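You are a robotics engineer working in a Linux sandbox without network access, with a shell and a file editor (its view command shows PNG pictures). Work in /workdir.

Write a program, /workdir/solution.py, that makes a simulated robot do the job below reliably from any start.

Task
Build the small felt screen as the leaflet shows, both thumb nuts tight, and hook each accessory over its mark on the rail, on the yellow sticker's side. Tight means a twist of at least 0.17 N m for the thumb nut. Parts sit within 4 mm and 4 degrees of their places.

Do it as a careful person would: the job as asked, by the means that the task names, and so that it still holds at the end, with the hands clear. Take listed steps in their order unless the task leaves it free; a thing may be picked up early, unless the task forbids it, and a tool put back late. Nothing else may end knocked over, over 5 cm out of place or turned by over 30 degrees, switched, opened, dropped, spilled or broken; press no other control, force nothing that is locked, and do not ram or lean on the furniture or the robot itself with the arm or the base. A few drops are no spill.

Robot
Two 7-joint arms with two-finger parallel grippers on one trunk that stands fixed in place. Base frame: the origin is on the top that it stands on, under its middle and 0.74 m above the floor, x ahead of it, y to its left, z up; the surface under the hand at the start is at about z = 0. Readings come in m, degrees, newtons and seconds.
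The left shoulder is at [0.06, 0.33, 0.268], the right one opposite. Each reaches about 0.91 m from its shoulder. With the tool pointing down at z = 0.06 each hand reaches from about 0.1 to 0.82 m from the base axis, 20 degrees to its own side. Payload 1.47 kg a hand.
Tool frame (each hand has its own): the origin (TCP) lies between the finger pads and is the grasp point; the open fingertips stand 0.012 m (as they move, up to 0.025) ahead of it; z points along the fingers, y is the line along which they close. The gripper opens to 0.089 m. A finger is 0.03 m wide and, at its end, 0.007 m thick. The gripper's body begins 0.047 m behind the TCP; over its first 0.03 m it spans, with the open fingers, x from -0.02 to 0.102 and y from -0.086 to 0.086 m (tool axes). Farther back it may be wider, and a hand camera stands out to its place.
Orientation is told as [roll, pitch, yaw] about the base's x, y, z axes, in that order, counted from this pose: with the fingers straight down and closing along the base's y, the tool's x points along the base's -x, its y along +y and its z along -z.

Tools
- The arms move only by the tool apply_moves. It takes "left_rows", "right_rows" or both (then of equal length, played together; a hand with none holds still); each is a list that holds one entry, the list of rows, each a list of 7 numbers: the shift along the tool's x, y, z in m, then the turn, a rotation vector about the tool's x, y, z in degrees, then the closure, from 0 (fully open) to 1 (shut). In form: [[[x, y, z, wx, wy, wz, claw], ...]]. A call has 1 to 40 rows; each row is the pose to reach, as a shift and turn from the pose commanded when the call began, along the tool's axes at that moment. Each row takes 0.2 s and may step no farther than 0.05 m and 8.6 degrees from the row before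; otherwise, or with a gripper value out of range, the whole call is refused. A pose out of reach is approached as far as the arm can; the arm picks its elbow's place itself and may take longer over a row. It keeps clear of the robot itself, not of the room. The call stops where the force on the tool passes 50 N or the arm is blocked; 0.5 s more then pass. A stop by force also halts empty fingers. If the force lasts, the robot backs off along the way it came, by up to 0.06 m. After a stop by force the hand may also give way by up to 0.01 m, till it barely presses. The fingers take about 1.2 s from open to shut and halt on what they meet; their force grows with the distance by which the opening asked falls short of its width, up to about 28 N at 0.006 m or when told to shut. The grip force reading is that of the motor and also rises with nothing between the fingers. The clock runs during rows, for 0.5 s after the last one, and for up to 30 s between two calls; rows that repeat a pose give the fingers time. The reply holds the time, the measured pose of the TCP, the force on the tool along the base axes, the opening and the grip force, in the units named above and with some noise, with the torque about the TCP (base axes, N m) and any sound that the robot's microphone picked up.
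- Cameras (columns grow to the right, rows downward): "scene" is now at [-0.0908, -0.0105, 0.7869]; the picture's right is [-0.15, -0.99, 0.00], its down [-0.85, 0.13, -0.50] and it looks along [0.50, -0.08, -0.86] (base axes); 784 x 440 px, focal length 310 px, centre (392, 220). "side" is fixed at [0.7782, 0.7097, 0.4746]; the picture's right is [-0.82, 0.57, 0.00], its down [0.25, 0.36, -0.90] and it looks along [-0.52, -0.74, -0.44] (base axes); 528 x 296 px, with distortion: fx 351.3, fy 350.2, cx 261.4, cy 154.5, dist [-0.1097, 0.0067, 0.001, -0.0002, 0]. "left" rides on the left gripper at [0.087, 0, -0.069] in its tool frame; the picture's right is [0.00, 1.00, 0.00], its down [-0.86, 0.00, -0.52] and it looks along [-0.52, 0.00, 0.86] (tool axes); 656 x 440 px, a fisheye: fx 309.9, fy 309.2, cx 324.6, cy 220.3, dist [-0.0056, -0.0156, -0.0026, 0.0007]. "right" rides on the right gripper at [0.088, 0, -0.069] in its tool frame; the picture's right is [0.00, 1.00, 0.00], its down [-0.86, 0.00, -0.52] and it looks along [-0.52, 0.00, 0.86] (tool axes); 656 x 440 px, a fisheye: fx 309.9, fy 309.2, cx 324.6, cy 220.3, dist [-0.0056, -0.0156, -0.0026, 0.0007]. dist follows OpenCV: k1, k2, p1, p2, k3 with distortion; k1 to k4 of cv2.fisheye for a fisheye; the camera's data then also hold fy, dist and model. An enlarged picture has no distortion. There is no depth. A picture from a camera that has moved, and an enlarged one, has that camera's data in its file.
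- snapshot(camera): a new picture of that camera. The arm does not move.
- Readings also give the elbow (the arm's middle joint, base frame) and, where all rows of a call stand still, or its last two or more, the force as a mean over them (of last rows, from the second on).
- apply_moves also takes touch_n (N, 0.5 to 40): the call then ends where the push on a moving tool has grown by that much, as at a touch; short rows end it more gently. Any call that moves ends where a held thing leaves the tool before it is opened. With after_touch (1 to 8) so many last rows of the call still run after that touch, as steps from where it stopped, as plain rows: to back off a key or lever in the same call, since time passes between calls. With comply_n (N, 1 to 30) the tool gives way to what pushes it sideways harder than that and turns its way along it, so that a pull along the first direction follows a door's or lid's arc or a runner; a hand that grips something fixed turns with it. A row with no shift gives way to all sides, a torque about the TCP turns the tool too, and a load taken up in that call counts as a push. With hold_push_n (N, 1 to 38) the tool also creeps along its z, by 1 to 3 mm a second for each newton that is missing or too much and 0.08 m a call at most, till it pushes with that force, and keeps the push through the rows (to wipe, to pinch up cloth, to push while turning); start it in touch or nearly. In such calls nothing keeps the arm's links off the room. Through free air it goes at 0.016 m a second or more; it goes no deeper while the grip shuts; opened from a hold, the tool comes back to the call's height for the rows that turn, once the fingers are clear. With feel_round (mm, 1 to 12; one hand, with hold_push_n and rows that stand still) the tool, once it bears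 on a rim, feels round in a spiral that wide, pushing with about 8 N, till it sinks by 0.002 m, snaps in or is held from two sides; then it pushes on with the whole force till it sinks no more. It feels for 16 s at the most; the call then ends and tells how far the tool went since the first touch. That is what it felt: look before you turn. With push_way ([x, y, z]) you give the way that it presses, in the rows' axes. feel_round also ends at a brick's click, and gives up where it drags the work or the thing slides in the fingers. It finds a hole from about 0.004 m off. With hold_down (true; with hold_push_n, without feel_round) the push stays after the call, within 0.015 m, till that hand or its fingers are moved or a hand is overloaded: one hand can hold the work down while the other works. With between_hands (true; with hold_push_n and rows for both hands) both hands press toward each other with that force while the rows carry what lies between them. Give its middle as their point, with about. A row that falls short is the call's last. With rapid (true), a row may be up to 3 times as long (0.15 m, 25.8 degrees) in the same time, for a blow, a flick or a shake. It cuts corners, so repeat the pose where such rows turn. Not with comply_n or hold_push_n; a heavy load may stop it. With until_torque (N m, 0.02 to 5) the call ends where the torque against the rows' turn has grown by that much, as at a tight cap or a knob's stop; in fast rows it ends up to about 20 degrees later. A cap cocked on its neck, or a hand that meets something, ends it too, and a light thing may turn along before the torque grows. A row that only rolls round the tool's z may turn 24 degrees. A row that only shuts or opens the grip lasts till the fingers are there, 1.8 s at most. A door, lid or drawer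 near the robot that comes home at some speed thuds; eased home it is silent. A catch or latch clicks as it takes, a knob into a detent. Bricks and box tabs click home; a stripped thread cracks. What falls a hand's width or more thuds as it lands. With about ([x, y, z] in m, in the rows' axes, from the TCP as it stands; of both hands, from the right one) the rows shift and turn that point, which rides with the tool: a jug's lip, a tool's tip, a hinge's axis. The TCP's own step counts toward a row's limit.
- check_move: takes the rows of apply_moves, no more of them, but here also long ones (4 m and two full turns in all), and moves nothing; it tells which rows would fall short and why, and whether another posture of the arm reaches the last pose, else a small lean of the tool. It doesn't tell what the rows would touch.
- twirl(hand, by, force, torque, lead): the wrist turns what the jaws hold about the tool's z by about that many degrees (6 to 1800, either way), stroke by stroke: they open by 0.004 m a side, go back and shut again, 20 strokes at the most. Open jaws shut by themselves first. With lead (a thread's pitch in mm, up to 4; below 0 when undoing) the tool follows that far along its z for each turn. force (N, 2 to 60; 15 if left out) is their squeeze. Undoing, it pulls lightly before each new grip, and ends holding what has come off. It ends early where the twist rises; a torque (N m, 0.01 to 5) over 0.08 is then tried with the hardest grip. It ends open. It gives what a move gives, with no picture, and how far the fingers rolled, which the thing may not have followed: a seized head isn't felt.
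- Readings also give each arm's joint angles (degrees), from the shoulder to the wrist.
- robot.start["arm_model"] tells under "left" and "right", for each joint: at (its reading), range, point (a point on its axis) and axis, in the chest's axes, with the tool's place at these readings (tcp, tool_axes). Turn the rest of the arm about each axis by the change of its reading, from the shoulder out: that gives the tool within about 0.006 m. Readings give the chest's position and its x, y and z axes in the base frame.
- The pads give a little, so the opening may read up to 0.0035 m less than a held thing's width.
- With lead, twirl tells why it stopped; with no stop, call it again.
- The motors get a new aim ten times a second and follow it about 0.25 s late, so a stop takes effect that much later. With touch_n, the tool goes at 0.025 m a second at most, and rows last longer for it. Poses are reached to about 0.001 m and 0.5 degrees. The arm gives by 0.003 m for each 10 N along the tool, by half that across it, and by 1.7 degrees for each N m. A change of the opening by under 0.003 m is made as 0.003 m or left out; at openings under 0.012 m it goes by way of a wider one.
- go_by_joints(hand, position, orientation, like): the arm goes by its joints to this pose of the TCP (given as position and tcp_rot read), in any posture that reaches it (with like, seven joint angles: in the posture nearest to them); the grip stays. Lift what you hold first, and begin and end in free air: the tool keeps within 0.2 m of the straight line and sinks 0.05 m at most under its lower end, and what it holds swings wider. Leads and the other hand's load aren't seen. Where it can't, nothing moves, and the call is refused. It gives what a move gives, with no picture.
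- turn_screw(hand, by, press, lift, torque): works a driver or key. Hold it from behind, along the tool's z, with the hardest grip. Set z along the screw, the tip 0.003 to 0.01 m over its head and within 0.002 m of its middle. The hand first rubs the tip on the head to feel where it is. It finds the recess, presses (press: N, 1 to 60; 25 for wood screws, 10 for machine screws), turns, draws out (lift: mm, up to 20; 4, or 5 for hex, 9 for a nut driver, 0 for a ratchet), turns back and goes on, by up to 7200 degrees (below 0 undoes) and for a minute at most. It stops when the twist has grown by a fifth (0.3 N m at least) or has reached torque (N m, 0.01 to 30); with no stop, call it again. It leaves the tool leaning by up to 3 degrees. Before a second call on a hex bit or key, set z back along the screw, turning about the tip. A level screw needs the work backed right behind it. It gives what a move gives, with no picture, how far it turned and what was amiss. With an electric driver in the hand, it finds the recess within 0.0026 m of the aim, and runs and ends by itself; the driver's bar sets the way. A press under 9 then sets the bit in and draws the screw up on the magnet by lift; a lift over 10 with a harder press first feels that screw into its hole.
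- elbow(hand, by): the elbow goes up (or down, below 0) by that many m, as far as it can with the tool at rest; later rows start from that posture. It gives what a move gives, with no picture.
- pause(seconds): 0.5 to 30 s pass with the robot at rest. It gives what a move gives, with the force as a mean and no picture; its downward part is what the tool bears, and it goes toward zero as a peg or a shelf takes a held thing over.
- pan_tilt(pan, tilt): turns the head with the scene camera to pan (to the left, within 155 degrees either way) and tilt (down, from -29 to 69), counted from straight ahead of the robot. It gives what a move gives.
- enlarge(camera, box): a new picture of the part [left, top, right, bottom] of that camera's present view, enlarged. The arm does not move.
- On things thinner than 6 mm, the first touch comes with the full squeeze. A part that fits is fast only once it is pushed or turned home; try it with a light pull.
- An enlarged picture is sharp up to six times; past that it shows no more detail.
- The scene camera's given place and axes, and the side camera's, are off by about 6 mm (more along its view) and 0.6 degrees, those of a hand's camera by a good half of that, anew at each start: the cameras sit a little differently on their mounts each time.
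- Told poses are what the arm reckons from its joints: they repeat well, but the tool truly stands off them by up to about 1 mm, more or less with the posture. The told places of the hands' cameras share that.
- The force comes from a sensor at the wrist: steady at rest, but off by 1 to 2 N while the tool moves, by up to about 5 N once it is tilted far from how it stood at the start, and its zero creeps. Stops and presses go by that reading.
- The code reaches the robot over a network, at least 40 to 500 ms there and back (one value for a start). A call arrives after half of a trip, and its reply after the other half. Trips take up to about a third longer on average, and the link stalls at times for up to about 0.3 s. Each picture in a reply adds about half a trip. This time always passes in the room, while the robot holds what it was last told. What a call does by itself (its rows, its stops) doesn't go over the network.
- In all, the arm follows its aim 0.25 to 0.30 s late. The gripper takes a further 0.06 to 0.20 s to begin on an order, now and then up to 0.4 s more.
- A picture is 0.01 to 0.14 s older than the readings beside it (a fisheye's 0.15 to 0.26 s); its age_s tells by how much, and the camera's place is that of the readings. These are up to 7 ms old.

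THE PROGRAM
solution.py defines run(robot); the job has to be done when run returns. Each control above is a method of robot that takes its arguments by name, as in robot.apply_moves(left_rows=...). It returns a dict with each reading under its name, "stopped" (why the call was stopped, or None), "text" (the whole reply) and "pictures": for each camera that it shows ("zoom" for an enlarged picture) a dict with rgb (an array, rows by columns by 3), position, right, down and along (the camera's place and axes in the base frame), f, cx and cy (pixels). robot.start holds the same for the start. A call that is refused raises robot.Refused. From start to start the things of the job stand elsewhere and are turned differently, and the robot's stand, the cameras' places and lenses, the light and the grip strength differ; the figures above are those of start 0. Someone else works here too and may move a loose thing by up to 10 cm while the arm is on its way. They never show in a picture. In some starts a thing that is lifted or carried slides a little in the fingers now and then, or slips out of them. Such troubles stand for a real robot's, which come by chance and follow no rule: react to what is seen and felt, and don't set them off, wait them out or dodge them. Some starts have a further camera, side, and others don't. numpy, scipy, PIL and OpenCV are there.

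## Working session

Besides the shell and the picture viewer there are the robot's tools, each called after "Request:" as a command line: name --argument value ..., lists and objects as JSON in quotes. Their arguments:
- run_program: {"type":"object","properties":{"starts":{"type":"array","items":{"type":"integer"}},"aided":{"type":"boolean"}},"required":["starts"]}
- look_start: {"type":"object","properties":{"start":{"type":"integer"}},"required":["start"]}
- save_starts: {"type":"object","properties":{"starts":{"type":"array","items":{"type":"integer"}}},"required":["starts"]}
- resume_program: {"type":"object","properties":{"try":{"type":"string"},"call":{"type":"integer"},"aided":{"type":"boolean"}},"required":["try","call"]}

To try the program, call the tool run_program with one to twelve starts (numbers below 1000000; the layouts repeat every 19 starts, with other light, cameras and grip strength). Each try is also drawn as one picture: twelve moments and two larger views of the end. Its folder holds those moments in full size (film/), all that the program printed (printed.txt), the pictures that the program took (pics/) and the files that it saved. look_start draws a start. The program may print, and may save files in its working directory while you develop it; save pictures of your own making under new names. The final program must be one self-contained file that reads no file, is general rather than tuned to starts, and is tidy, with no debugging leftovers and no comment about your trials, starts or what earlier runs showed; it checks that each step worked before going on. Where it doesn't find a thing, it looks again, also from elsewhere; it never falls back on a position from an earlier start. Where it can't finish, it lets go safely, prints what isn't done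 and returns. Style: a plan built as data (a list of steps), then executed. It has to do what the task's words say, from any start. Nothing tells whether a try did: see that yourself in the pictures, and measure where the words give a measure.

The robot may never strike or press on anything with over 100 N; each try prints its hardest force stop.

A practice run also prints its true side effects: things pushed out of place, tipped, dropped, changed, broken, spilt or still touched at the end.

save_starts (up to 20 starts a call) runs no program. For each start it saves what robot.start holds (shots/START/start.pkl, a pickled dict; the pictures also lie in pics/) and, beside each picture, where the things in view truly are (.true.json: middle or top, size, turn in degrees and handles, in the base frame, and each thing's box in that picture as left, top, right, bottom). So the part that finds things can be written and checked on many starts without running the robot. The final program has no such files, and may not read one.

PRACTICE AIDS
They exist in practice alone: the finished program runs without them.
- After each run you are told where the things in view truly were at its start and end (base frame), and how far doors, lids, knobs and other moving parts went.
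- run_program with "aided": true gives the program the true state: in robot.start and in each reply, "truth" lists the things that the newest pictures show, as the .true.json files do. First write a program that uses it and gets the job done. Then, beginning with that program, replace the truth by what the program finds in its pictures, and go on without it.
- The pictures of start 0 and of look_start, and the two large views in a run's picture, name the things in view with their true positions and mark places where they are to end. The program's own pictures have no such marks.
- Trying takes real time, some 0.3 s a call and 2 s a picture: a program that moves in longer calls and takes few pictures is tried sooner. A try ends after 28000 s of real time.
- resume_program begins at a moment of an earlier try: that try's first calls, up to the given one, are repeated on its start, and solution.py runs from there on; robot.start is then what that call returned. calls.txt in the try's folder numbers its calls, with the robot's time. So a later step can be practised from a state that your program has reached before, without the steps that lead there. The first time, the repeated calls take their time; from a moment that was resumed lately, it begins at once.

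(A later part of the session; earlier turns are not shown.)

```bash
cd /workdir; cat dev/src/50_*.py
```

```text
# ---------------------------------------------------------------- getting about and finding things

SAFE_HEIGHT = 0.40
ON_TABLE = (5, 5, 0.7, 0.1, 0.1, 4)
FROM_AFAR = (5, 5, 3, 0.1, 0.1, 4)


class Bench:
    """The arms and what is known of the things; moves the hands through free space and looks."""

    def __init__(self, robot):
        self.robot = robot
        self.arms = [Arm(robot, "right"), Arm(robot, "left")]
        self.things = make_things()
        self.body = {arm: self.body_seen_by(arm) for arm in self.arms}

    def other(self, arm):
        return self.arms[arm is self.arms[0]]

    def standing(self, but=()):
        held = [arm.load for arm in self.arms]
        return [thing for thing in self.things.values()
                if thing.pose is not None and thing not in held and thing not in but]

    def covers(self):
        return [(thing.shape, thing.pose) for thing in self.standing()]

    def body_seen_by(self, arm):
        """What an arm has to keep clear of on the robot: the head's mast and the other arm at rest."""
        body, other = Obstacles(), self.other(arm)
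        body.add(frame(), (-0.03, 0, 0), (0, 0, 0.8), 0.045)
        body.add(frame(), (0, -0.03, 0.1), (0.07, 0.03, 0.17))
        body.add(frame(*other.chain.shoulder[:2]), (0, 0, 0), (0, 0, 0.15), 0.075)
        body.add(frame(*other.chain.shoulder), (0, 0, -0.06), (0, 0, 0), 0.14)
        centres, radii = other.chain.limbs(other.chain.postures(self.lookout(other, 70))[0])
        for centre, radius in zip(centres[0], radii):
            body.add(frame(*centre), (0, 0, 0), (0, 0, 0), radius + 15 * MM)
        return body

    def obstacles(self, but=(), extra=()):
        """The things, and the room behind the leaflet, where other work stands."""
        obstacles = Obstacles()
        for shape, pose in [(thing.shape, thing.pose) for thing in self.standing(but)] + list(extra):
            obstacles.add_thing(shape, pose)
        if self.things["leaflet"].pose is not None:
            obstacles.add(self.things["leaflet"].pose, (-0.9, 0.1, 0), (0.9, 0.6, 0.3))
        return obstacles

    def clearance(self, arm, postures, obstacles, opening=None, loaded=True):
        """The least gap that the arm, its gripper and its load keep at these postures."""
        tools, limbs = arm.chain.tool_poses(postures), arm.chain.limbs(postures)
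        hand = carry_all(tools, gripper_shape(round(arm.width if opening is None else opening, 3)).skin)
        lowest = hand[..., 2].min()
        gaps = [obstacles.distance(hand), obstacles.distance(*limbs), self.body[arm].distance(hand),
                self.body[arm].distance(*limbs), arm.base.distance(hand), 10 * lowest, lowest + 15 * MM]
        if loaded and arm.load:
            load = carry_all(tools @ arm.hold, arm.load.shape.skin)
            gaps += [obstacles.distance(load), self.body[arm].distance(load) + 10 * MM, arm.base.distance(load),
                     load[..., 2].min() + 15 * MM]
        return min(gaps)

    def overhead(self, arm, joints, height, pull):
        """A posture like this one with the hand at least so high, and drawn toward the roomy middle
        of its range by the share pull, or by more if it takes that."""
        pose = arm.chain.tool_poses(joints)[0]
        if pose[2, 3] >= height and not pull:
            return joints
        inward = (0.44, 0.6 * arm.chain.shoulder[1]) - pose[:2, 3]
        for share in np.linspace(pull, 1, 5):
            postures = arm.chain.postures(shifted(pose, [*share * inward, max(0, height - pose[2, 3])]))
            postures = [posture for posture in postures if np.abs(posture - joints).max() < 100]
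            if postures:
                return min(postures, key=lambda posture: lengths(posture - joints))
        return joints

    def routes(self, arm, goal):
        """Ways to the pose, from direct to roundabout, each with its stops, its least gap and
        the gap wished for."""
        obstacles = self.obstacles()
        here = self.clearance(arm, arm.joints, obstacles)
        hang = carry(arm.hold, arm.load.shape.corners())[:, 2].max() if arm.load else 0.025
        lowest = 0.115 + hang if gap_between(arm.pose, goal)[0] > 0.08 else 0.0
        heights = [lowest, *(height for height in (0.22, 0.3, 0.38, 0.46) if height > lowest)]
        ends = sorted(arm.chain.postures(goal), key=lambda end: abs(end[2]) + abs(end[6] - arm.joints[6]) / 8)
        for pulls, end in itertools.product(((0, 0), (0.4, 0), (0, 0.4), (0.4, 0.4), (0.9, 0.9)), ends[:2]):
            enough = min(25 * MM, 0.8 * here, 0.8 * self.clearance(arm, end, obstacles))
            for height in heights:
                stops = [arm.joints, self.overhead(arm, arm.joints, height, pulls[0]),
                         self.overhead(arm, end, height, pulls[1]), end]
                legs = [np.linspace(a, b, int(np.abs(b - a).max() / 3) + 2) for a, b in zip(stops, stops[1:])]
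                gap = min(self.clearance(arm, leg, obstacles) for leg in legs)
                if gap >= min(3 * MM, here - 1 * MM):
                    yield stops, gap, enough

    def travel(self, arm, goal):
        """Takes the hand to the pose by the lowest way that keeps well clear of everything."""
        best = -np.inf, None
        for stops, gap, enough in self.routes(arm, goal):
            best = max(best, (gap, stops), key=lambda route: route[0])
            if gap >= enough > 0:
                break
        log("travel", arm.side, show(goal), "gap", best[0])  #D
        if best[1] is None:
            raise Setback(f"there is no free way for the {arm.side} hand")
        for stop in best[1][1:]:
            if np.abs(stop - arm.joints).max() > 3:
                arm.swing(stop)
        arm.reach(goal)

    def lookout(self, arm, azimuth):
        """The pose high over the table from which a hand overlooks it, turned outward by azimuth."""
        x, y = arm.chain.shoulder[:2]
        return frame(x, y, SAFE_HEIGHT, azimuth * np.sign(y)) @ frame(0.4, yaw=180, pitch=22) @ FINGERS_DOWN

    def park(self, arm):
        goal = self.lookout(arm, 70)
        if gap_between(arm.pose, goal)[0] > 0.02:
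            self.travel(arm, goal)

    def viewpoint(self, arm, point, yaw, distance, aside):
        """A free pose from which the hand's camera sees the point, as near to this yaw as can be."""
        obstacles = self.obstacles()
        ray = np.array([-0.3, aside, 1.0]) / np.hypot(1.044, aside)
        turns = [(turn, tilt, more) for turn in (0, 180, 45, -45, 90, -90, 135, -135)
                 for tilt in (0, -18, 18, -35, 35) for more in (0, 0.04, 0.09, 0.16)]
        for turn, tilt, more in sorted(turns, key=lambda t: min(abs(t[0]), 70) / 25 + abs(t[1]) / 18 + t[2] / 0.05):
            pose = frame(*point, yaw + turn, tilt) @ FINGERS_DOWN @ frame(*-(arm.mount[:3, 3] + (distance + more) * ray))
            postures, eye = arm.chain.postures(pose), (pose @ arm.mount)[:3, 3]
            if (len(postures) and self.clearance(arm, postures[0], obstacles) > 18 * MM
                    and obstacles.distance(np.linspace(eye, point, 30)[:-6]) > 4 * MM):
                return pose
        raise Setback(f"the {arm.side} hand's camera cannot get near enough")

    def look(self, arm, point, yaw, distance, margin, aside=0.0):
        self.travel(arm, self.viewpoint(arm, point, yaw, distance, aside))
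        return arm.photograph(self.covers, point, margin)

    def best_match(self, pictures, shape, guess, distance, angle, doubt=ON_TABLE):
        """The rating and the pose near the guess that goes best with the pictures."""
        starts = [guess] + [pose for picture in pictures for pose in search(picture, shape, guess, distance, angle, 2)]
        poses = [fit(pictures, shape, start, doubt, 3 * MM) for start in starts]
        colours = [np.mean([picture.colour_agreement(shape, pose) for picture in pictures]) for pose in poses]
        best = max(((rate(pictures, shape, pose) * (0.5 + 0.5 * colour), pose) for pose, colour in zip(poses, colours)),
                   key=lambda match: match[0])
        for picture in pictures * (len(pictures) < 4): dump("match", picture, (shape, best[1]))  #D
        log("match", best[0], show(best[1]), "moved", show(inverse(guess) @ best[1]))  #D
        return best

    def group_shape(self, group):
        shape = Shape(self.things[leader(group)].shape.colour if len(group) == 1 else None)
        for name, place in group.items():
            shape.include(self.things[name].shape, place)
        return shape

    def set_group(self, group, pose):
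        for name, place in group.items():
            self.things[name].pose = None if pose is None else pose @ place

    def pick_out(self, pictures, group):
        """Searches the whole table for a group of things; pictures that agree count most."""
        thing, shape = self.things[leader(group)], self.group_shape(group)
        others, finds = self.obstacles(), []
        for index, picture in enumerate(pictures):
            for start in search(picture, shape, frame(0.42, -0.1), 0.7, 180 * (len(thing.turns) < 3), 3):
                pose = level(fit([picture], shape, start, FROM_AFAR, 4 * MM))
                seen = fit([picture], shape, pose, FROM_AFAR, 3 * MM)
                rating, in_view = picture.edge_agreement(shape, seen)
                rating *= picture.colour_agreement(shape, seen) * min(1, in_view / 0.7)
                rating *= (1 - picture.spill(shape, pose)) ** 2
                if others.distance(carry(pose, shape.skin)) > -9 * MM:
                    finds.append((rating, index, pose))

        def support(pose):
            return sum(max([rating ** 2 for rating, source, other in finds
                            if source == index and thing.offset(pose, other) < 30 * MM], default=0)
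                       for index in range(len(pictures)))

        score, pose = max(((support(pose) * rating, pose) for rating, _, pose in finds),
                          key=lambda find: find[0], default=(0, None))
        log("pick out", thing.name, score, show(pose) if score else "")  #D
        if score > 0.04:
            self.set_group(group, pose)

    def find(self, groups):
        """Overlooks the table with both hands' cameras, and again from elsewhere for groups
        that don't show. Gives each arm's pictures."""
        views = {arm: [] for arm in self.arms}
        for azimuths in ((30, -10, -45), (55, 10, -28, -60)):
            missing = [group for group in groups if self.things[leader(group)].pose is None]
            for arm in self.arms if missing else ():
                self.park(self.other(arm))
                for azimuth in azimuths:
                    self.travel(arm, self.lookout(arm, azimuth))
                    views[arm].append(arm.photograph(self.covers))
            for group in missing:
                self.pick_out(sum(views.values(), []), group)
        return views

    def survey(self):
        """Finds the things and sets the hands' cameras right."""
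        for arm in self.arms:
            arm.rise(SAFE_HEIGHT - arm.pose[2, 3], 20 * MM)
        views = self.find(GROUPS)
        for name in ("leaflet", "foot"):
            if self.things[name].pose is None:
                raise Setback(f"the {name} is not to be seen")
        for arm in self.arms[::-1]:
            correction = self.calibrate(arm)
            for picture in views[arm]:
                picture.eye = picture.eye @ correction
        for group in GROUPS[2:]:
            pose = self.things[leader(group)].pose
            if pose is not None:
                _, pose = self.best_match(sum(views.values(), []), self.group_shape(group), level(
                    pose @ inverse(group[leader(group)])), 25 * MM, 12 * (len(self.things[leader(group)].turns) < 3))
                self.set_group(group, level(pose))

    def calibrate(self, arm):
        """Corrects the camera's mount by views of the foot, or of a nearer thing, from all round."""
        self.park(self.other(arm))
        handy = arm.chain.shoulder * (1, 0.5, 0) + (0.35, 0, 0)
        nearest = sorted((thing for thing in self.standing() if thing.shape.colour in HUES),
                         key=lambda thing: lengths(thing.pose[:3, 3] - handy))
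        for thing in [self.things["foot"], *nearest]:
            point = min(carry(thing.pose, thing.sights), key=lambda point: lengths(point - handy))
            if lengths((point - arm.chain.shoulder)[:2]) > 0.58:
                continue
            pictures, poses = [], []
            for turn, distance in ((0, 0.3), (90, 0.17), (180, 0.3), (270, 0.17), (180, 0.17)):
                try:
                    picture = self.look(arm, point, heading(thing.pose) + turn, distance, distance / 2.5)
                except Setback:
                    continue
                rating, pose = self.best_match([picture], thing.shape, thing.pose, 25 * MM, 5, (5, 5, 4, 0.4, 0.4, 3))
                if rating > 0.4:
                    pictures.append(picture)
                    poses.append(pose)
            if len(pictures) >= 3:
                correction, thing.pose = fit_mount(pictures, thing.shape, poses)
                arm.mount = arm.mount @ correction
                return correction
        raise Setback(f"the {arm.side} hand's camera could not be set right")
```

```bash
cd /workdir; cat dev/src/60_*.py
```

```text
# ---------------------------------------------------------------- picking up and putting down

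HELD_FAST = (1, 0.4, 0.2, 0.3, 0.15, 0.3)
HELD_LOOSE = (2, 0.6, 3, 0.6, 3, 0.6)


@dataclass
class Choice:
    """Which arm takes which thing by which grip, and where to."""
    cost: float = np.inf
    thing: Thing = None
    arm: Arm = None
    grip: Grip = None
    goal: np.ndarray = None


class Handler(Bench):
    """Chooses grips, takes things up and sets them down."""

    def __init__(self, robot):
        super().__init__(robot)
        self.grudges = collections.Counter()
        self.choice = Choice()

    def effort(self, arm, pose, opening, obstacles, rise=0.05):
        """How awkward it is for the arm to come down to this pose; infinite where it can't."""
        stops = []
        for height in np.linspace(0, rise, int(rise / 0.1) + 2):
            postures = arm.chain.postures(raised(pose, height))
            if not len(postures):
                return np.inf
            stops.append(min(postures, key=lambda posture: lengths(posture - stops[-1])) if stops else postures[0])
        way = np.vstack([np.linspace(a, b, 4) for a, b in zip(stops, stops[1:])])
        gap = self.clearance(arm, way, obstacles, opening, loaded=False)
        if gap < 1 * MM or np.abs(np.diff(stops, axis=0)).max() > 60:
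            return np.inf
        swivel, bend, roll = np.abs(way[:, 2]).max(), way[:, 3], np.abs(way[:, 6]).max()
        return (max(0, 14 - gap / MM) / 3 + swivel / 60 + max(0, bend.max() - 163) / 8 + max(0, 80 - bend.min()) / 25
                + max(0, roll - 145) / 30)

    def choose(self, thing, pose, goals, fitting, extra=()):
        """The easiest way to take the thing from the pose to one of the goals."""
        obstacles, own = self.obstacles([thing], extra), Obstacles().add_thing(thing.shape, frame())
        rise = self.free_height(carry(goals[0], thing.shape.skin), obstacles) + 20 * MM if goals else 0
        best, efforts = Choice(), {}

        def effort(arm, hand, opening, rise=0.05):
            key = arm, (hand.round(4) + 0.0).tobytes(), opening
            if key not in efforts:
                efforts[key] = self.effort(arm, hand, opening, obstacles, rise)
            return efforts[key]

        for grip, arm in itertools.product(thing.grips, self.arms):
            cost = grip.cost + self.grudges[thing, arm] + self.grudges[thing, arm, grip]
            if cost >= best.cost or (fitting and not grip.for_fitting) or (pose @ grip.pose)[2, 2] > -0.55:
                continue
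            if own.distance(carry(grip.pose, gripper_shape(grip.opening).skin)) < 1 * MM:
                continue
            cost += effort(arm, pose @ grip.pose, grip.opening)
            for goal in goals:
                if cost < best.cost:
                    total = cost + effort(arm, goal @ grip.pose, grip.opening, rise)
                    best = min(best, Choice(total, thing, arm, grip, goal), key=lambda choice: choice.cost)
        return best

    def bear_grudge(self):
        """Makes the last choice less likely next time."""
        self.grudges[self.choice.thing, self.choice.arm] += 0.8
        self.grudges[self.choice.thing, self.choice.arm, self.choice.grip] += 2

    def close_views(self, arm, thing, yaw):
        aside = 0.3 * (len(thing.sights) > 1)
        return [self.look(arm, point, yaw, 0.2, 0.07, aside) for point in carry(thing.pose, thing.sights)]

    def update(self, thing, rating, pose):
        """Takes over a pose that the pictures confirm; else the thing counts as lost."""
        if rating < 0.3:
            thing.pose = None
            raise Mishap(f"the {thing.name} is not where it was")
        thing.pose = pose

    def take(self, choice):
        """Looks at the thing from near by, grips it and lifts it clear."""
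        self.choice = choice
        thing, arm, grip = choice.thing, choice.arm, choice.grip
        log("TAKE", thing.name, arm.side, choice.cost, show(grip.pose))  #D
        self.park(self.other(arm))
        arm.open_to(grip.opening)
        pictures = self.close_views(arm, thing, heading(thing.pose @ grip.pose @ FINGERS_DOWN))
        self.update(thing, *self.best_match(pictures, thing.shape, thing.pose, 20 * MM, 12 * (len(thing.turns) < 3)))
        rise = carry(thing.pose, thing.shape.corners())[:, 2].max() + 50 * MM - (thing.pose @ grip.pose)[2, 3]
        self.travel(arm, raised(thing.pose @ grip.pose, rise))
        picture = arm.photograph(self.covers, carry(thing.pose @ grip.pose, (0, 0, 0.015)), 50 * MM)
        pose = fit([picture], thing.shape, thing.pose, (1, 1, 0.4, 0.1, 0.1, 0.3), 2 * MM)
        dump("last look", picture, (thing.shape, pose))  #D
        log("last look", rate([picture], thing.shape, pose), show(inverse(thing.pose) @ pose), off_truth(thing, pose))  #D
        self.update(thing, rate([picture], thing.shape, pose), pose)
        arm.reach(pose @ grip.pose, 4 * MM, touch_n=6)
        arm.open_to(0)
        if not -4.5 * MM < arm.width - grip.width < 2 * MM:
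            raise Setback(f"the grip on the {thing.name} failed")
        arm.load, arm.hold = thing, inverse(arm.pose) @ pose
        arm.hold[1, 3] = inverse(grip.pose)[1, 3]
        DEBUG["lifted"] = arm.reply.get("t", 0)  #D
        self.withdraw(arm)

    def check_hold(self, arm, pictures):
        """Measures how the load sits in the fingers; it may have slid down or swung in them.

        A panel is squashed by the grip and seen edge on, so only its sideways place shows.
        """
        thing, held, pinch = arm.load, arm.pose @ arm.hold, arm.pose @ frame(z=0.015)

        def sag(pose):
            return np.abs(carry(pose - held, thing.shape.corners())[:, 2]).max()

        if "panel" in thing.name:
            shape, pose = panel_shape("plain", arm.width / MM), held
            shape.members = thing.shape.members
        else:
            shape = thing.shape
            poses = [fit(pictures, shape, raised(held, -drop * MM), HELD_LOOSE, 2.5 * MM, pinch) for drop in (0, 4, 8)]
            pose = max(poses, key=lambda pose: rate(pictures, shape, pose) - 8 * sag(pose))
        loose = pose  #D
        if sag(pose) < 3.2 * MM:
            pose = fit(pictures, shape, held, HELD_FAST, 2.5 * MM, pinch)
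        else: log("NOTE slide", thing.name, arm.reply.get("t", 0) - DEBUG["lifted"], show(inverse(held) @ pose), off_truth(thing, pose))  #D
        log("hold", rate(pictures, shape, pose), show(inverse(held) @ pose), "sag", sag(loose) * 1e3, off_truth(thing, pose).lower() if "panel" in thing.name else off_truth(thing, pose))  #D
        for picture in pictures: dump("hold", picture, (shape, pose))  #D
        arm.hold = inverse(arm.pose) @ pose

    @staticmethod
    def free_height(points, obstacles):
        """How far the points have to rise to be clear of the obstacles."""
        heights = np.arange(30 * MM, 0.2, 10 * MM)
        return next((height for height in heights if obstacles.distance(points + (0, 0, height)) > 20 * MM), 0.2)

    def withdraw(self, arm):
        """Lifts the hand straight up till it is clear, or its load is."""
        skin = carry(arm.hold, arm.load.shape.skin) if arm.load else gripper_shape(round(arm.width, 3)).skin
        arm.move(raised(arm.aim, self.free_height(carry(arm.pose, skin), self.obstacles())), 5 * MM)

    def release(self, arm):
        """Lets go of what is between the fingers and lifts the hand clear."""
        if arm.load:
            arm.load.pose, arm.load = arm.pose @ arm.hold, None
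        if arm.closure == 1:
            arm.open_to(arm.width + 12 * MM)
        self.withdraw(arm)

    def free_spots(self, thing, near, extra):
        """Poses for the thing on the table amid the other things, the roomiest and nearest first."""
        obstacles = self.obstacles([thing], extra)
        corners = [carry(other.pose, other.shape.corners())[:, :2] for other in self.standing([self.things["leaflet"]])]
        amid = Delaunay(np.vstack([*corners, *(arm.chain.shoulder[:2] for arm in self.arms)]))
        spots = []
        for x, y, yaw in itertools.product(np.arange(0.14, 0.6, 0.03), np.arange(-0.6, 0.6, 0.03), range(0, 360, 45)):
            pose = frame(x, y, 0, yaw)
            outline = carry(pose, thing.shape.corners())
            if (yaw < 180 or len(thing.turns) == 1) and amid.find_simplex(outline[:, :2]).min() >= 0:
                gap = obstacles.distance(carry(pose, thing.shape.skin[::3]))
                cramped = max(0, 0.26 - min(lengths((x, y) - arm.chain.shoulder[:2]) for arm in self.arms))
                if gap > 20 * MM:
                    spots.append((lengths((x, y) - near[:2]) + 8 * max(0, 0.07 - gap) + 8 * cramped, pose))
        return [pose for _, pose in sorted(spots, key=lambda spot: spot[0])]

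    def set_down(self, arm, spot):
        """Stands the load on the table."""
        self.travel(arm, raised(spot @ inverse(arm.hold), 40 * MM))
        self.check_hold(arm, [arm.photograph(self.covers)])
        arm.reach(raised(spot @ inverse(arm.hold), 12 * MM), 4 * MM, touch_n=4)
        arm.move(raised(arm.aim, -17 * MM), 1 * MM, rest=0, touch_n=3)
        thing = arm.load
        self.release(arm)
        thing.pose = level(thing.pose)
```

```bash
cd /workdir; cat dev/src/70_*.py
```

```text
# ---------------------------------------------------------------- setting the parts into the screen

POST_TOP, STUD_TOP = 165 * MM, 188 * MM
ACROSS = [(0, 0), (0, 1), (0, -1), (0, 2), (0, -2)]
AROUND = [(0, 0), *((1.8 * np.cos(angle), 1.8 * np.sin(angle)) for angle in np.arange(6) * np.pi / 3)]
TIGHT = 0.25


def on_screen(x, z):
    """A pose in the plane of the screen, from mm along the foot and above the table."""
    return frame(x * MM, 12.5 * MM, z * MM)


class Fitter(Handler):
    """The ways in which parts go in. Each takes the arm that holds the part over its place, that
    place in the foot's axes and the kind of part that it goes onto. built maps the parts that
    are in to their places."""

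    def __init__(self, robot):
        super().__init__(robot)
        self.built = {"foot": frame()}

    @property
    def foot(self):
        return self.things["foot"].pose

    def locate_screen(self, pictures, pivot):
        """Brings the screen's pose up to date."""
        shape = self.group_shape(self.built)
        pose = fit(pictures, shape, level(self.foot), (2, 2, 0.6, 0.08, 0.08, 0.2), 3 * MM, level(self.foot) @ pivot)
        rating = rate(pictures, shape, pose)
        log("screen", rating, show(inverse(self.foot @ pivot) @ pose @ pivot), "z", (pose @ pivot - pivot)[2, 3] * 1e3)  #D
        dump("screen", pictures[0], (shape, pose))  #D
        if rating < 0.4:
            rating, pose = max((rating, pose), self.best_match(pictures, shape, level(self.foot), 25 * MM, 6),
                               key=lambda match: match[0])
        self.set_group(self.built, pose if rating > 0.2 else None)
        if self.foot is None:
            raise Mishap("the screen is not where it was")

    def measure(self, arm, onto, mouths):
        """Looks at the load and at the mouths (poses in the foot's axes) that it has to enter.

        Gives the foot's pose as told by the parts round the mouths, which have a little play.
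        """
        pivot = frame(*np.mean([mouth[:3, 3] for mouth in mouths], axis=0))
        pictures = [arm.photograph(self.covers, (self.foot @ mouth)[:3, 3], 45 * MM) for mouth in mouths]
        pictures.append(arm.photograph(self.covers))
        self.check_hold(arm, pictures)
        self.locate_screen(pictures, pivot)
        parts = {name: place for name, place in self.built.items() if onto in name
                 and (onto != "post" or any(abs(place[0, 3] - mouth[0, 3]) < 0.02 for mouth in mouths))}
        pose = fit(pictures, self.group_shape(parts), self.foot, (0.8, 0.8, 0.3, 0.3, 0.15, 0.2), 2 * MM, self.foot @ pivot)
        log("site", show(inverse(self.foot @ pivot) @ pose @ pivot))  #D
        dump("site", pictures[0], (self.group_shape(parts), pose))  #D
        return frame(*(pose @ pivot)[:3, 3], heading(pose)) @ inverse(pivot)

    def line_up(self, arm, place, onto, mouth, heights):
        """Comes down over the place by stages, measuring at each; gives what measure gives."""
        site = self.foot
        for height in heights:
            arm.steer(raised(site @ place, height) @ inverse(arm.hold), arm.hold[:3, 3], 4 * MM, touch_n=5)
            site = self.measure(arm, onto, [frame(*place[:2, 3], mouth)])
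        return site

    def press_home(self, arm, goal, force=4, slack=2.5 * MM):
        """Lowers the load till it bears, and tells whether it then is as low as the goal."""
        def left_over():
            return (arm.pose @ arm.hold - goal)[2, 3]

        arm.move(raised(arm.aim, -left_over() - 4 * MM), 1 * MM, rest=0, touch_n=force)
        log("home", show(inverse(goal) @ arm.pose @ arm.hold), arm.force, bool(arm.reply["stopped"]))  #D
        if slack < left_over() < slack + 9 * MM:
            self.check_hold(arm, [arm.photograph(self.covers)])
        return left_over() < slack

    def feel_in(self, arm, goal, slack=2.5 * MM):
        """Lowers the load into its opening, feeling round where it bears on the rim."""
        for width in (2, 3, 4, None):
            if self.press_home(arm, goal, 4 if width == 2 else 7, slack):
                return
            if width:
                arm.play(np.zeros((3, 6)), hold_push_n=8, feel_round=width)
                log("felt", arm.reply.get("the %s tool went since the first touch" % arm.side))  #D
        raise Setback(f"the {arm.load.name} does not go in")

    def peck(self, arm, pose, point, offsets):
        """Lowers the load's point into an opening whose mouth it touches at the pose, trying
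        one offset (mm, in the foot's axes) after the other. Gives the shift that let it in."""
        point = carry(arm.hold, point)
        for offset in offsets:
            shift = self.foot[:3, :2] @ offset * MM
            arm.steer(raised(shifted(pose, shift), 2.5 * MM) @ inverse(arm.hold), point, rest=3, touch_n=3)
            free, above = arm.force[2], arm.aim
            for step in range(1, 7):
                arm.move(raised(above, -1.1 * MM * step), rest=3)
                if arm.force[2] - free > 0.6:
                    break
            log("peck", offset, "at", (carry(arm.pose, point) - carry(pose @ inverse(arm.hold), point)) @ self.foot[:3, :3] * 1e3, arm.force[2] - free, arm.reply[arm.side + "_torque"])  #D
            if arm.force[2] - free <= 0.6:
                return shift
            arm.reach(above, 2 * MM)
        raise Setback(f"the {arm.load.name} does not go in")

    def look_past(self, arm, place, mouth):
        """Holds a long part beside the posts, so that it doesn't hide them, and measures there."""
        ahead = np.sign((place @ inverse(arm.hold))[0, 0])
        for along, across in itertools.product((0.08, 0.03, -0.02), np.array([0.05, -0.05]) * np.sign(self.foot[0, 1])):
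            hand = self.foot @ frame(ahead * along, across, STUD_TOP + 25 * MM) @ level(place) @ inverse(arm.hold)
            if any(gap > 8 * MM for _, gap, _ in self.routes(arm, hand)):
                self.travel(arm, hand)
                return self.measure(arm, "post", [on_screen(side * 150, mouth / MM) for side in (ahead, -ahead)])
        raise Setback(f"the {arm.side} hand's camera cannot see the posts")

    def level_on(self, arm, perch):
        """Presses a long part lightly onto the posts, which levels it and tells how high it hangs."""
        arm.reach(raised(perch, 38 * MM) @ inverse(arm.hold), 8 * MM)
        arm.move(raised(perch, 16 * MM) @ inverse(arm.hold), 3 * MM, touch_n=4)
        touched = arm.move(raised(perch, -5 * MM) @ inverse(arm.hold), 1 * MM, rest=0, touch_n=5)
        held = arm.pose @ arm.hold
        log("NOTE " * int(abs(held[2, 3] - perch[2, 3]) > 2 * MM) + "perch", show(inverse(perch) @ held), arm.force, bool(touched))  #D
        if not touched:
            raise Setback(f"the {arm.load.name} does not bear on the posts")
        arm.hold = inverse(arm.pose) @ level(held, perch[2, 3])
        arm.rise(9 * MM, 3 * MM)

    def lower_by_ends(self, arm, place, mouth, perch, half, inset, offsets):
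        """Brings a long part down between or onto the posts, slanted so that one end goes in
        before the other. Shifted by perch, it would bear on both. Gives its pose when it is home."""
        site = self.look_past(arm, place, mouth)
        entry = site @ level(place, mouth)
        self.level_on(arm, entry @ perch)
        near = np.sign(inverse(arm.hold)[0, 0])
        end = np.array([near * half, 0, 0])
        slant = frame(*end) @ frame(pitch=near * 1.8) @ frame(*-end)
        self.peck(arm, entry @ frame(-near * inset) @ slant, end, offsets)
        second = entry @ frame(0.6 * near * inset) @ slant
        shift = self.peck(arm, raised(second, entry[2, 3] - carry(second, -end)[2]), -end, offsets)
        arm.reach(raised(shifted(entry, shift / 2), -9 * MM) @ inverse(arm.hold), 1 * MM, touch_n=5)
        return site @ place

    def plant(self, arm, place, onto):
        """Sets a post into its socket."""
        goal = self.line_up(arm, place, onto, 32 * MM, (45 * MM, 29 * MM)) @ place
        arm.steer(raised(goal, 24.5 * MM) @ inverse(arm.hold), arm.hold[:3, 3], touch_n=4)
        self.feel_in(arm, goal)

    def slide_in(self, arm, place, _):
        """Slides a panel down the posts' grooves."""
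        goal = self.lower_by_ends(arm, place, POST_TOP, frame(y=7 * MM), 0.142, 2 * MM, ACROSS)
        arm.move(raised(goal, 8 * MM) @ inverse(arm.hold), 3 * MM, touch_n=6)
        if not self.press_home(arm, goal):
            raise Setback(f"the {arm.load.name} sticks")

    def lay_on(self, arm, place, _):
        """Lays the rail over the posts' studs."""
        goal = self.lower_by_ends(arm, place, STUD_TOP, frame(10 * MM), 0.15, 0, AROUND)
        if not self.press_home(arm, goal, slack=4 * MM):
            raise Setback("the rail sticks")

    def screw_on(self, arm, place, onto):
        """Sets a thumb nut on its stud, runs it down and tightens it."""
        goal = self.line_up(arm, place, onto, STUD_TOP, (32 * MM, 17 * MM)) @ place
        arm.steer(raised(goal, 11.5 * MM) @ inverse(arm.hold), arm.hold[:3, 3], touch_n=3)
        self.feel_in(arm, goal, 7 * MM)
        nut, arm.load = arm.load, None
        nut.pose, rolled = goal, 0.0
        for _ in range(5):
            stopped = arm.call("twirl", hand=arm.side, by=1800, torque=TIGHT, lead=1.0)
            rolled += arm.reply.get("fingers rolled", 0.0)
            arm.closure = 1 - (25 + 12) * MM / FULL_OPENING
            log("twirl", rolled, stopped, show(inverse(goal) @ arm.pose @ FINGERS_DOWN), arm.width)  #D
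            if "torque" in (stopped or ""):
                return
            arm.move(frame(*goal[:2, 3], arm.pose[2, 3], heading(arm.pose @ FINGERS_DOWN)) @ FINGERS_DOWN, 1 * MM)
        raise Setback(f"the {nut.name} does not get tight")

    def hook_on(self, arm, place, onto):
        """Hangs an accessory on the rail: its back goes against the rail, then its hook down over it."""
        clear = STUD_TOP + 12 * MM - place[2, 3]
        site = self.line_up(arm, place @ frame(y=-8 * MM), onto, 179 * MM, (clear, 40 * MM))
        goal = site @ place
        arm.reach(raised(goal @ frame(y=-4 * MM), 21 * MM) @ inverse(arm.hold), 3 * MM, touch_n=4)
        for push in (1.3 * MM, 2.6 * MM, 0):
            arm.move(raised(goal @ frame(y=push), 19 * MM) @ inverse(arm.hold), 1 * MM, rest=2)
            log("against", arm.force)  #D
            if self.press_home(arm, goal, slack=4 * MM):
                return
            arm.rise(5 * MM, 2 * MM)
        raise Setback(f"the {arm.load.name} does not go over the rail")


# ---------------------------------------------------------------- the job

@dataclass
class Step:
    """A kind of part, the way it goes in, its place on the foot, and the kind of part it goes onto."""
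    part: str
    method: object
    place: np.ndarray
    onto: str

    def __str__(self):
        return f"{self.part} at {self.place[0, 3] / MM:+.0f} mm along the foot"


PLAN = [
    Step("post", Fitter.plant, on_screen(-150, 10), "foot"),
    Step("post", Fitter.plant, on_screen(150, 10), "foot"),
    Step("grey panel", Fitter.slide_in, on_screen(0, 32), "post"),
    Step("blue panel", Fitter.slide_in, on_screen(0, 98), "post"),
    Step("rail", Fitter.lay_on, on_screen(0, 165), "post"),
    Step("nut", Fitter.screw_on, on_screen(-150, 179), "post"),
    Step("nut", Fitter.screw_on, on_screen(150, 179), "post"),
    Step("card pocket", Fitter.hook_on, on_screen(-32, 114), "rail"),
    Step("pen cup", Fitter.hook_on, on_screen(-96, 89), "rail"),
    Step("headset hook", Fitter.hook_on, on_screen(96, 109), "rail"),
    Step("clip dish", Fitter.hook_on, on_screen(32, 129), "rail"),
]
ATTEMPTS = 7


class Builder(Fitter):
    """Carries out steps, and sets things right after a setback."""

    def parts_for(self, step):
        return [thing for thing in self.things.values()
                if thing.name.endswith(step.part) and thing.name not in self.built]

    def goals(self, step, thing):
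        return [self.foot @ step.place @ frame(yaw=turn) for turn in thing.turns]

    def finished_screen(self):
        return [(thing.shape, self.foot @ step.place) for step in PLAN for thing in self.parts_for(step)[:1]]

    def find_lost(self, step):
        """Looks for the screen and for the step's part where either is not known to be."""
        if self.foot is None:
            self.find([self.built])
        for thing in self.parts_for(step):
            if thing.pose is None:
                self.find([{thing.name: frame()}])
        if self.foot is None or all(thing.pose is None for thing in self.parts_for(step)):
            raise Mishap(f"the {'screen' if self.foot is None else step.part} is not to be seen")

    def put_aside(self, arm):
        """Stands the load on a free spot of the table."""
        obstacles = self.obstacles()
        for spot in self.free_spots(arm.load, arm.pose[:3, 3], self.finished_screen())[:400]:
            if self.effort(arm, spot @ inverse(arm.hold), arm.width + 13 * MM, obstacles) < 3:
                return self.set_down(arm, spot)
        raise Setback(f"there is no room to put the {arm.load.name} down")

    def fetch(self, step):
        """Takes the step's part; one that can't be fitted with any grip that reaches it is first
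        stood elsewhere. Gives the arm that holds it."""
        things = [thing for thing in self.parts_for(step) if thing.pose is not None]
        for _ in range(2):
            choice = min((self.choose(thing, thing.pose, self.goals(step, thing), True) for thing in things),
                         key=lambda choice: choice.cost)
            detour = self.detour(step, things) if choice.cost > 6 else Choice()
            if detour.cost + 4 < choice.cost:
                self.take(detour)
                self.set_down(detour.arm, detour.goal)
            elif choice.arm:
                self.take(choice)
                return choice.arm
        raise Setback(f"the {step.part} is out of reach")

    def detour(self, step, things):
        """The easiest way to move one of the things to a spot from which it is easy to fit."""
        best = Choice()
        for thing in things:
            middle = (thing.pose + self.foot @ step.place)[:3, 3] / 2
            spots = (spot for spot in self.free_spots(thing, middle, self.finished_screen())[:120:3]
                     if self.choose(thing, spot, self.goals(step, thing), True).cost < 4)
            choice = self.choose(thing, thing.pose, list(itertools.islice(spots, 8)), False)
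            best = min(best, choice, key=lambda choice: choice.cost)
        return best

    def confirm(self, arm, thing, step):
        """Checks by picture that the part sits at its place, and counts it as built if so."""
        self.built[thing.name] = step.place
        thing.pose = self.foot @ step.place
        pictures = self.close_views(arm, thing, heading(arm.pose @ FINGERS_DOWN))
        self.locate_screen(pictures, step.place)
        place = self.foot @ step.place
        pivot = place @ frame(*thing.sights.mean(0))
        pose = fit(pictures, thing.shape, place, (2, 2, 0.7, 3, 1, 1), 4 * MM, pivot)
        rating, offset = rate(pictures, thing.shape, pose), thing.offset(pose, place, thing.sights)
        log("CONFIRM", thing.name, rating, offset * 1e3, show(inverse(pivot) @ pose @ inverse(place) @ pivot))  #D
        for picture in pictures: dump("confirm", picture, (thing.shape, pose))  #D

    def attempt(self, step, tries):
        self.find_lost(step)
        arm = next((arm for arm in self.arms if arm.load), None)
        if arm and tries % 2 == 0:
            self.put_aside(arm)
            arm = None
        arm = arm or self.fetch(step)
        thing, obstacles = arm.load, self.obstacles()
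        rise = self.free_height(carry(self.foot @ step.place, thing.shape.skin), obstacles)
        goal = min(self.goals(step, thing), key=lambda goal: self.effort(
            arm, goal @ inverse(arm.hold), arm.width + 13 * MM, obstacles, rise + 20 * MM))
        self.travel(arm, raised(goal @ inverse(arm.hold), rise))
        step.method(self, arm, inverse(self.foot) @ goal, step.onto)
        self.release(arm)
        self.confirm(arm, thing, step)

    def back_off(self):
        """Lifts the last hand that worked clear, with its load if it has one."""
        arm = self.choice.arm
        if arm and arm.pose[2, 3] < 0.3:
            (self.withdraw if arm.load else self.release)(arm)

    def perform(self, step):
        """Tries a step till it works, and tells whether it did."""
        for tries in range(ATTEMPTS):
            try:
                if tries:
                    self.back_off()
                self.attempt(step, tries)
                return True
            except Setback as setback:
                print(f"{step}: {setback}")
                log("SETBACK", str(step), str(setback))  #D
                if not isinstance(setback, Mishap):
                    self.bear_grudge()
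        return False
```

```bash
cd /workdir; cat dev/debug.py dev/x4.py dev/build.py dev/mock.py dev/sum.py; cat dev/ed.py
```

```text
DEBUG = {"n": 0, "robot": None, "pics": True}
def overlay(picture, items, gamma=0.7):
    im = (255 * np.clip(picture.rgb / picture.white.mean() * 0.7, 0, 1) ** gamma).astype(np.uint8)[:, :, ::-1].copy()
    for k, (shape, pose) in enumerate(items):
        pts, off, lev, dis, _ = picture.match_edges(shape, pose, 1.2 * MM)
        slack = max(0.5 * MM, 0.8 * picture.pixel_size(pose[:3, 3]))
        for u, o, d in zip(picture.project(pts), off, dis):
            cv2.circle(im, (int(u[0] * 16), int(u[1] * 16)), 14, (0, 200, 0) if abs(o) < slack and d > .25 else (0, 0, 255), -1, cv2.LINE_AA, 4)
    return im
def dump(tag, picture, *items):
    DEBUG["n"] += 1
    if DEBUG["pics"]:
        cv2.imwrite("dbg_%03d_%s.jpg" % (DEBUG["n"], tag.replace(" ", "_")), overlay(picture, items), [1, 88])
def show(pose):
    e = Rotation.from_matrix(pose[:3, :3]).as_euler("xyz", degrees=True)
    return "(%.1f %.1f %.1f | %.2f %.2f %.2f)" % (*(pose[:3, 3] * 1e3), *e)
def log(*a, level=1):
    a = [float(x) if isinstance(x, np.floating) else x for x in a]
    if level <= DEBUG.get("level", 2):
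        print(*[(np.round(x, 4 if np.ndim(x) == 0 and abs(x) < .1 else 2).tolist() if isinstance(x, (np.ndarray, float, np.floating, tuple)) else x) for x in a], file=open('log.txt', 'a'))


class Counting:
    """dev: counts calls so that a checkpoint knows its call number"""
    def __init__(self, robot, n=0):
        self._r, self.n = robot, n
        self.start, self.Refused = robot.start, robot.Refused
    def __getattr__(self, name):
        f = getattr(self._r, name)
        def call(**k):
            self.n += 1
            r = f(**k)
            watch(r, self.n)
            return r
        return call
def checkpoint(b, tag):
    import pickle
    state = dict(n=b.robot.n, things={k: t.pose for k, t in b.things.items()},
                 arms=[dict(mount=a.mount, aim=a.aim, closure=a.closure, hold=a.hold, load=a.load and a.load.name, reply={k: v for k, v in a.reply.items() if k not in ("pictures",)}) for a in b.arms],
                 start=DEBUG["start"], extra={k: v for k, v in b.__dict__.items() if k in ("built",)})
    pickle.dump(state, open("ck_%s.pkl" % tag.replace(" ", "_"), "wb")); log("CHECKPOINT", tag, "call", b.robot.n)
def begin(cls, robot):
    """dev: a fresh worker, or one restored from /workdir/dev/resume.txt"""
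    import pickle, os
    path = open("/workdir/dev/resume.txt").read().strip() if os.path.exists("/workdir/dev/resume.txt") else ""
    r = Counting(robot)
    if not path:
        DEBUG["start"] = robot.start
        return cls(r), False
    st = pickle.load(open("/workdir/" + path, "rb"))
    r.start = DEBUG["start"] = st["start"]; r.n = st["n"]
    b = cls(r)
    for k, p in st["things"].items(): b.things[k].pose = p
    for a, d in zip(b.arms, st["arms"]):
        a.read(d["reply"]); a.mount, a.aim, a.closure, a.hold = d["mount"], d["aim"], d["closure"], d["hold"]
        a.load = d["load"] and b.things[d["load"]]
    b.__dict__.update(st["extra"])
    return b, True


def watch(r, n):
    """dev: logs every change of a true pose that comes with a picture"""
    if not r.get("pictures"): return
    seen = DEBUG.setdefault("seen", {})
    DEBUG["last"] = r.get("truth") or []
    for t in r.get("truth") or []:
        if t["name"] == "leaflet" and DEBUG["n"]: continue
        old = seen.setdefault(t["name"], [])
        now = np.r_[np.array(t["centre"]) * 1e3, t["yaw"], t["tilt"]]
        if not any(np.abs(now - o)[:3].max() < 1.5 and abs(wrap(now[3] - o[3])) < 1.5 + 999 * ("nut" in t["name"]) and abs(now[4] - o[4]) < 1.5 for o in old):
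            log("  TRUE" if len(old) < 1 + ("post" in t["name"][-4:] or "nut" in t["name"]) else " TRUE", t["name"], now.astype(int), "call", n)
            old.append(now)


def evaluate(b):
    r = b.robot
    if not DEBUG["start"].get("truth"): return
    found = []
    for camera in ("scene", "left", "right"):
        if camera == "scene": r.pan_tilt(pan=0, tilt=58)
        for t in r.snapshot(camera=camera).get("truth") or []:
            if not any(t["name"] == o["name"] and t["centre"] == o["centre"] for o in found): found.append(t)
    foot = next(t for t in found if t["name"] == "screen foot")
    base = frame(*foot["centre"][:2], 0, foot["yaw"])
    if b.foot is not None and abs(wrap(heading(b.foot) - foot["yaw"])) < 1: base = frame(*foot["centre"][:2], 0, heading(b.foot))
    want = {"grooved post": (150, 12.5, 99), "grey felt panel": (0, 12.5, 65), "blue felt panel": (0, 12.5, 131), "top rail": (0, 12.5, 172), "thumb nut": (150, 12.5, 190),
            "pen cup": (-96, -8, 135.5), "card pocket": (-32, -3, 148), "clip dish": (32, -11, 155.5), "headset hook": (96, -11.5, 145.5)}
    out, count = [], 0
    for t in found:
        if t["name"] in want:
            c = carry(inverse(base), t["centre"]) * 1e3
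            w = np.array(want[t["name"]], float)
            if w[0] == 150: w[0] *= np.sign(c[0])
            yaw = wrap(t["yaw"] - foot["yaw"])
            yaw = 0 if "nut" in t["name"] else yaw if w[1] < 0 else wrap(2 * yaw) / 2
            d = c - w
            good = np.linalg.norm(d) < 4 and abs(yaw) < 4 and t["tilt"] <= 4
            count += good
            out.append("%s%s %.0f,%.0f,%.0f y%.0f t%.0f" % ("" if good else "BAD ", t["name"].split()[-1 if "panel" not in t["name"] else 0], *d, yaw, t["tilt"]))
    log("EVAL", "%d/11" % count, "; ".join(out))


def off_truth(thing, pose):
    """dev: truth minus estimate of the thing's middle, in its own axes"""
    corners = thing.shape.corners()
    middle = carry(pose, (corners.min(0) + corners.max(0)) / 2)
    word = thing.name.split()[0 if "panel" in thing.name else -1]
    near = sorted((t for t in DEBUG.get("last", []) if word in t["name"] and "holder" not in t["name"]), key=lambda t: lengths(t["centre"] - middle))
    if not near: return ""
    d = (near[0]["centre"] - middle) @ pose[:3, :3] * 1e3
    return "%strue-est %.1f %.1f %.1f tilt %d/%.1f" % ("OFF " * int(np.abs(d).max() > 2.5), *d, near[0]["tilt"], np.degrees(np.arccos(min(1, pose[2, 2]))))
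def run(robot):
    b, resumed = begin(Builder, robot)
    watch(robot.start, 0)
    try:
        if not resumed:
            b.survey(); checkpoint(b, "survey")
        for k, step in enumerate(PLAN):
            if k < len(b.built) - 1: continue
            if not b.perform(step): break
            checkpoint(b, "step%d" % k)
        else:
            for arm in b.arms: b.park(arm)
    except Setback as e:
        log("SETBACK final", str(e))
    evaluate(b)
import glob,sys,re
final='--final' in sys.argv
extra=[a for a in sys.argv[1:] if not a.startswith('--')]
src=''.join(open(f).read() for f in sorted(glob.glob('/workdir/dev/src/*.py')))
if final: src=''.join(l for l in src.splitlines(True) if not l.rstrip().endswith('#D'))
else: src+='\n\n'+open('/workdir/dev/debug.py').read()
open('/workdir/dev/lib.py','w').write(src)
for e in extra: src+='\n\n'+open(e).read()
if '--lib' not in sys.argv: open('/workdir/solution.py','w').write(src)
compile(src,'solution.py','exec'); print(len(src.splitlines()),'lines')
"""kinematic mock: plans the whole job on the true poses, no vision"""
import sys,pickle,json,glob,time,os; sys.path.insert(0,'/workdir/dev')
import lib
from lib import *
LOG=[]
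def mlog(*a,level=1): LOG.append(' '.join(str(np.round(x,3).tolist() if isinstance(x,(np.ndarray,float)) else x) for x in a))
lib.log=mlog; lib.dump=lambda *a:None; lib.print=lambda *a:None
lib.fit=lambda pictures,shape,guess,*a,**k:guess
lib.rate=lambda *a:1.0
class Fake:
    class Refused(Exception): pass
    def __init__(s,start):
        s.start=start; s.ch={k:Chain(start,k) for k in('left','right')}
        s.j={k:np.array(start[k+'_joint angles'],float) for k in s.ch}; s.w={k:.0888 for k in s.ch}; s.n=0; s.b=None; s.path=0
    def reply(s,stopped=None):
        s.n+=1; r={'stopped':stopped,'fingers rolled':2100}
        for k in s.ch:
            p=s.ch[k].tool_poses(s.j[k])[0]
            r.update({k+'_position':p[:3,3],k+'_tcp_rot':Rotation.from_matrix((p@FINGERS_DOWN)[:3,:3]).as_euler('xyz',degrees=True),k+'_joint angles':s.j[k],k+'_force':[0,0,0],k+'_torque':[0,0,0],k+'_width':s.w[k]})
        return r
    def track(s,k,pose):
        c=s.ch[k]; j=s.j[k].copy()
        for _ in range(4):
            links=c.links(j)[0]; tool=links[6]@c.tool
            ax=np.einsum('jab,jb->ja',links[:,:3,:3],c.axes); pt=np.einsum('jab,jb->ja',links[:,:3,:3],c.points)+links[:,:3,3]
            e=np.r_[pose[:3,3]-tool[:3,3],.2*Rotation.from_matrix(pose[:3,:3]@tool[:3,:3].T).as_rotvec()]
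            J=np.c_[np.cross(ax,tool[:3,3]-pt),.2*ax].T
            j=np.clip(j+np.degrees(J.T@np.linalg.solve(J@J.T+1e-6*np.eye(6),e)),c.limits[:,0],c.limits[:,1])
        s.j[k]=j
    def apply_moves(s,**kw):
        k='left' if 'left_rows' in kw else 'right'; rows=kw[k+'_rows'][0]; p0=s.ch[k].tool_poses(s.j[k])[0]
        caller=sys._getframe(4).f_code.co_name
        touch=caller in('level_on','press_home','set_down') and kw.get('touch_n') and sys._getframe(3).f_locals.get('rest')==0
        arm=next(a for a in s.b.arms if a.side==k)
        for r in rows[::3]+rows[-1:]: s.track(k,arm.aim@nudge(np.r_[r[:3],np.radians(r[3:6])]))
        if touch: s.track(k,raised(s.ch[k].tool_poses(s.j[k])[0],4*MM))
        s.w[k]=(s.w[k] if arm.load else s.b.choice.grip.width) if rows[-1][6]==1 else (1-rows[-1][6])*.0888
        return s.reply('touch' if touch else None)
    def go_by_joints(s,hand,like,**k): s.j[hand]=np.array(like); return s.reply()
    def twirl(s,hand,**k): s.w[hand]=.036; return s.reply('rose to the torque')
Arm.photograph=lambda *a,**k:None
class Dry(Builder):
    def best_match(s,pictures,shape,guess,*a,**k): return 1.0,guess
def layout(n):
    start=pickle.load(open('/workdir/shots/%d/start.pkl'%n,'rb')); T=[]
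    for f in glob.glob('/workdir/shots/%d/pics/*.true.json'%n):
        for t in json.load(open(f))['things']:
            if not any(t['name']==o['name'] and t['centre']==o['centre'] for o in T): T.append(t)
    r=Fake(start); b=r.b=Dry(r)
    foot=next(t for t in T if t['name']=='screen foot')
    for t in sorted(T,key=lambda t:lengths(np.array(t['centre'][:2])-(.4,0))):
        name={'screen foot':'foot','grooved post':'post','grey felt panel':'grey panel','blue felt panel':'blue panel','top rail':'rail','thumb nut':'nut'}.get(t['name'],t['name'])
        th=next((x for x in b.things.values() if x.name.endswith(name) and x.pose is None),None)
        if th is None: continue
        c=th.shape.corners(); mid=(c.min(0)+c.max(0))/2*(1,1,0)
        th.pose=frame(*t['centre'][:2],.012 if name in('post','grey panel','blue panel') else 0,t['yaw']+90*(name=='panel holder'))@frame(*-mid)
    for a in b.arms: a.rise(SAFE_HEIGHT-a.pose[2,3],20*MM)
    return b
def one(n,prepare=None):
    LOG.clear(); t=time.process_time(); b=layout(n); done=0
    miss=[k for k,x in b.things.items() if x.pose is None]
    for k,step in enumerate(PLAN):
        if prepare: prepare(b,k,step)
        if not b.perform(step): break
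        done+=1
    takes=[l.split() for l in LOG if l.startswith('TAKE')]
    out='%2d %s %3.0fs %s '%(n,'ok' if done==11 else 'FAIL %d'%done,time.process_time()-t,miss or '')+' '.join('%s%s:%s'%(t[2][:2],t[3][0],t[4][:3]) if t[1]!='rail' else 'ra%s:%s'%(t[2][0],t[3][:3]) for t in takes)
    out+=''.join('\n      '+l[:120] for l in [l for l in LOG if l.startswith('SETBACK')][:3])
    open('/tmp/mock_%d.txt'%n,'w').write('\n'.join(LOG))
    return out
if __name__=='__main__':
    from multiprocessing import Pool
    os.chdir('/tmp')
    for o in Pool(2).imap(one,[int(x) for x in sys.argv[1:]] or range(19)): print(o,flush=True)
import sys,glob,re
for d in sorted(glob.glob('/workdir/runs/%s_*'%sys.argv[1]),key=lambda d:int(d.split('start')[-1])):
    L=open(d+'/log.txt').read().splitlines()
    print('==',d.split('/')[-1], [l for l in L if l.startswith('CHECKPOINT')][-1:] )
    takes=[l.split() for l in L if l.startswith('TAKE')]
    print('  takes',' '.join('%s%s:%s'%(t[2][:2],t[3][0],t[4][:3]) if t[1]!='rail' else 'ra%s:%s'%(t[2][0],t[3][:3]) for t in takes))
    c=[re.match(r'CONFIRM (.*?) ([0-9.]+) ([0-9.]+)',l).groups() for l in L if l.startswith('CONFIRM')]
    if c: print('  confirm',' '.join('%.2f/%.1f'%(float(x[1]),float(x[2])) for x in c))
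    n=0
    for l in L:
        if (re.match('SETBACK|SLIPPED|felt|NOTE',l) or 'OFF true' in l) and n<8: print('  ',re.sub(r' at \S+ mm along the foot',':',l)[:150]); n+=1
        if l.startswith('EVAL'): print('  ',l if len(sys.argv)>2 else l[:11]+(' '.join(x for x in l[11:].split(';') if 'BAD' in x) if int(l[5:].split('/')[0])>6 else ''))
import glob
def F(k): return glob.glob('/workdir/dev/src/%s*'%k)[0] if '/' not in k else k
def sub(p,old,new):
    p=F(p); s=open(p).read(); assert s.count(old)==1,(p,old,s.count(old)); open(p,'w').write(s.replace(old,new))
def between(p,a,b,new):
    p=F(p); s=open(p).read(); i=s.index(a); j=s.index(b,i) if b else len(s); open(p,'w').write(s[:i]+new+s[j:])
```

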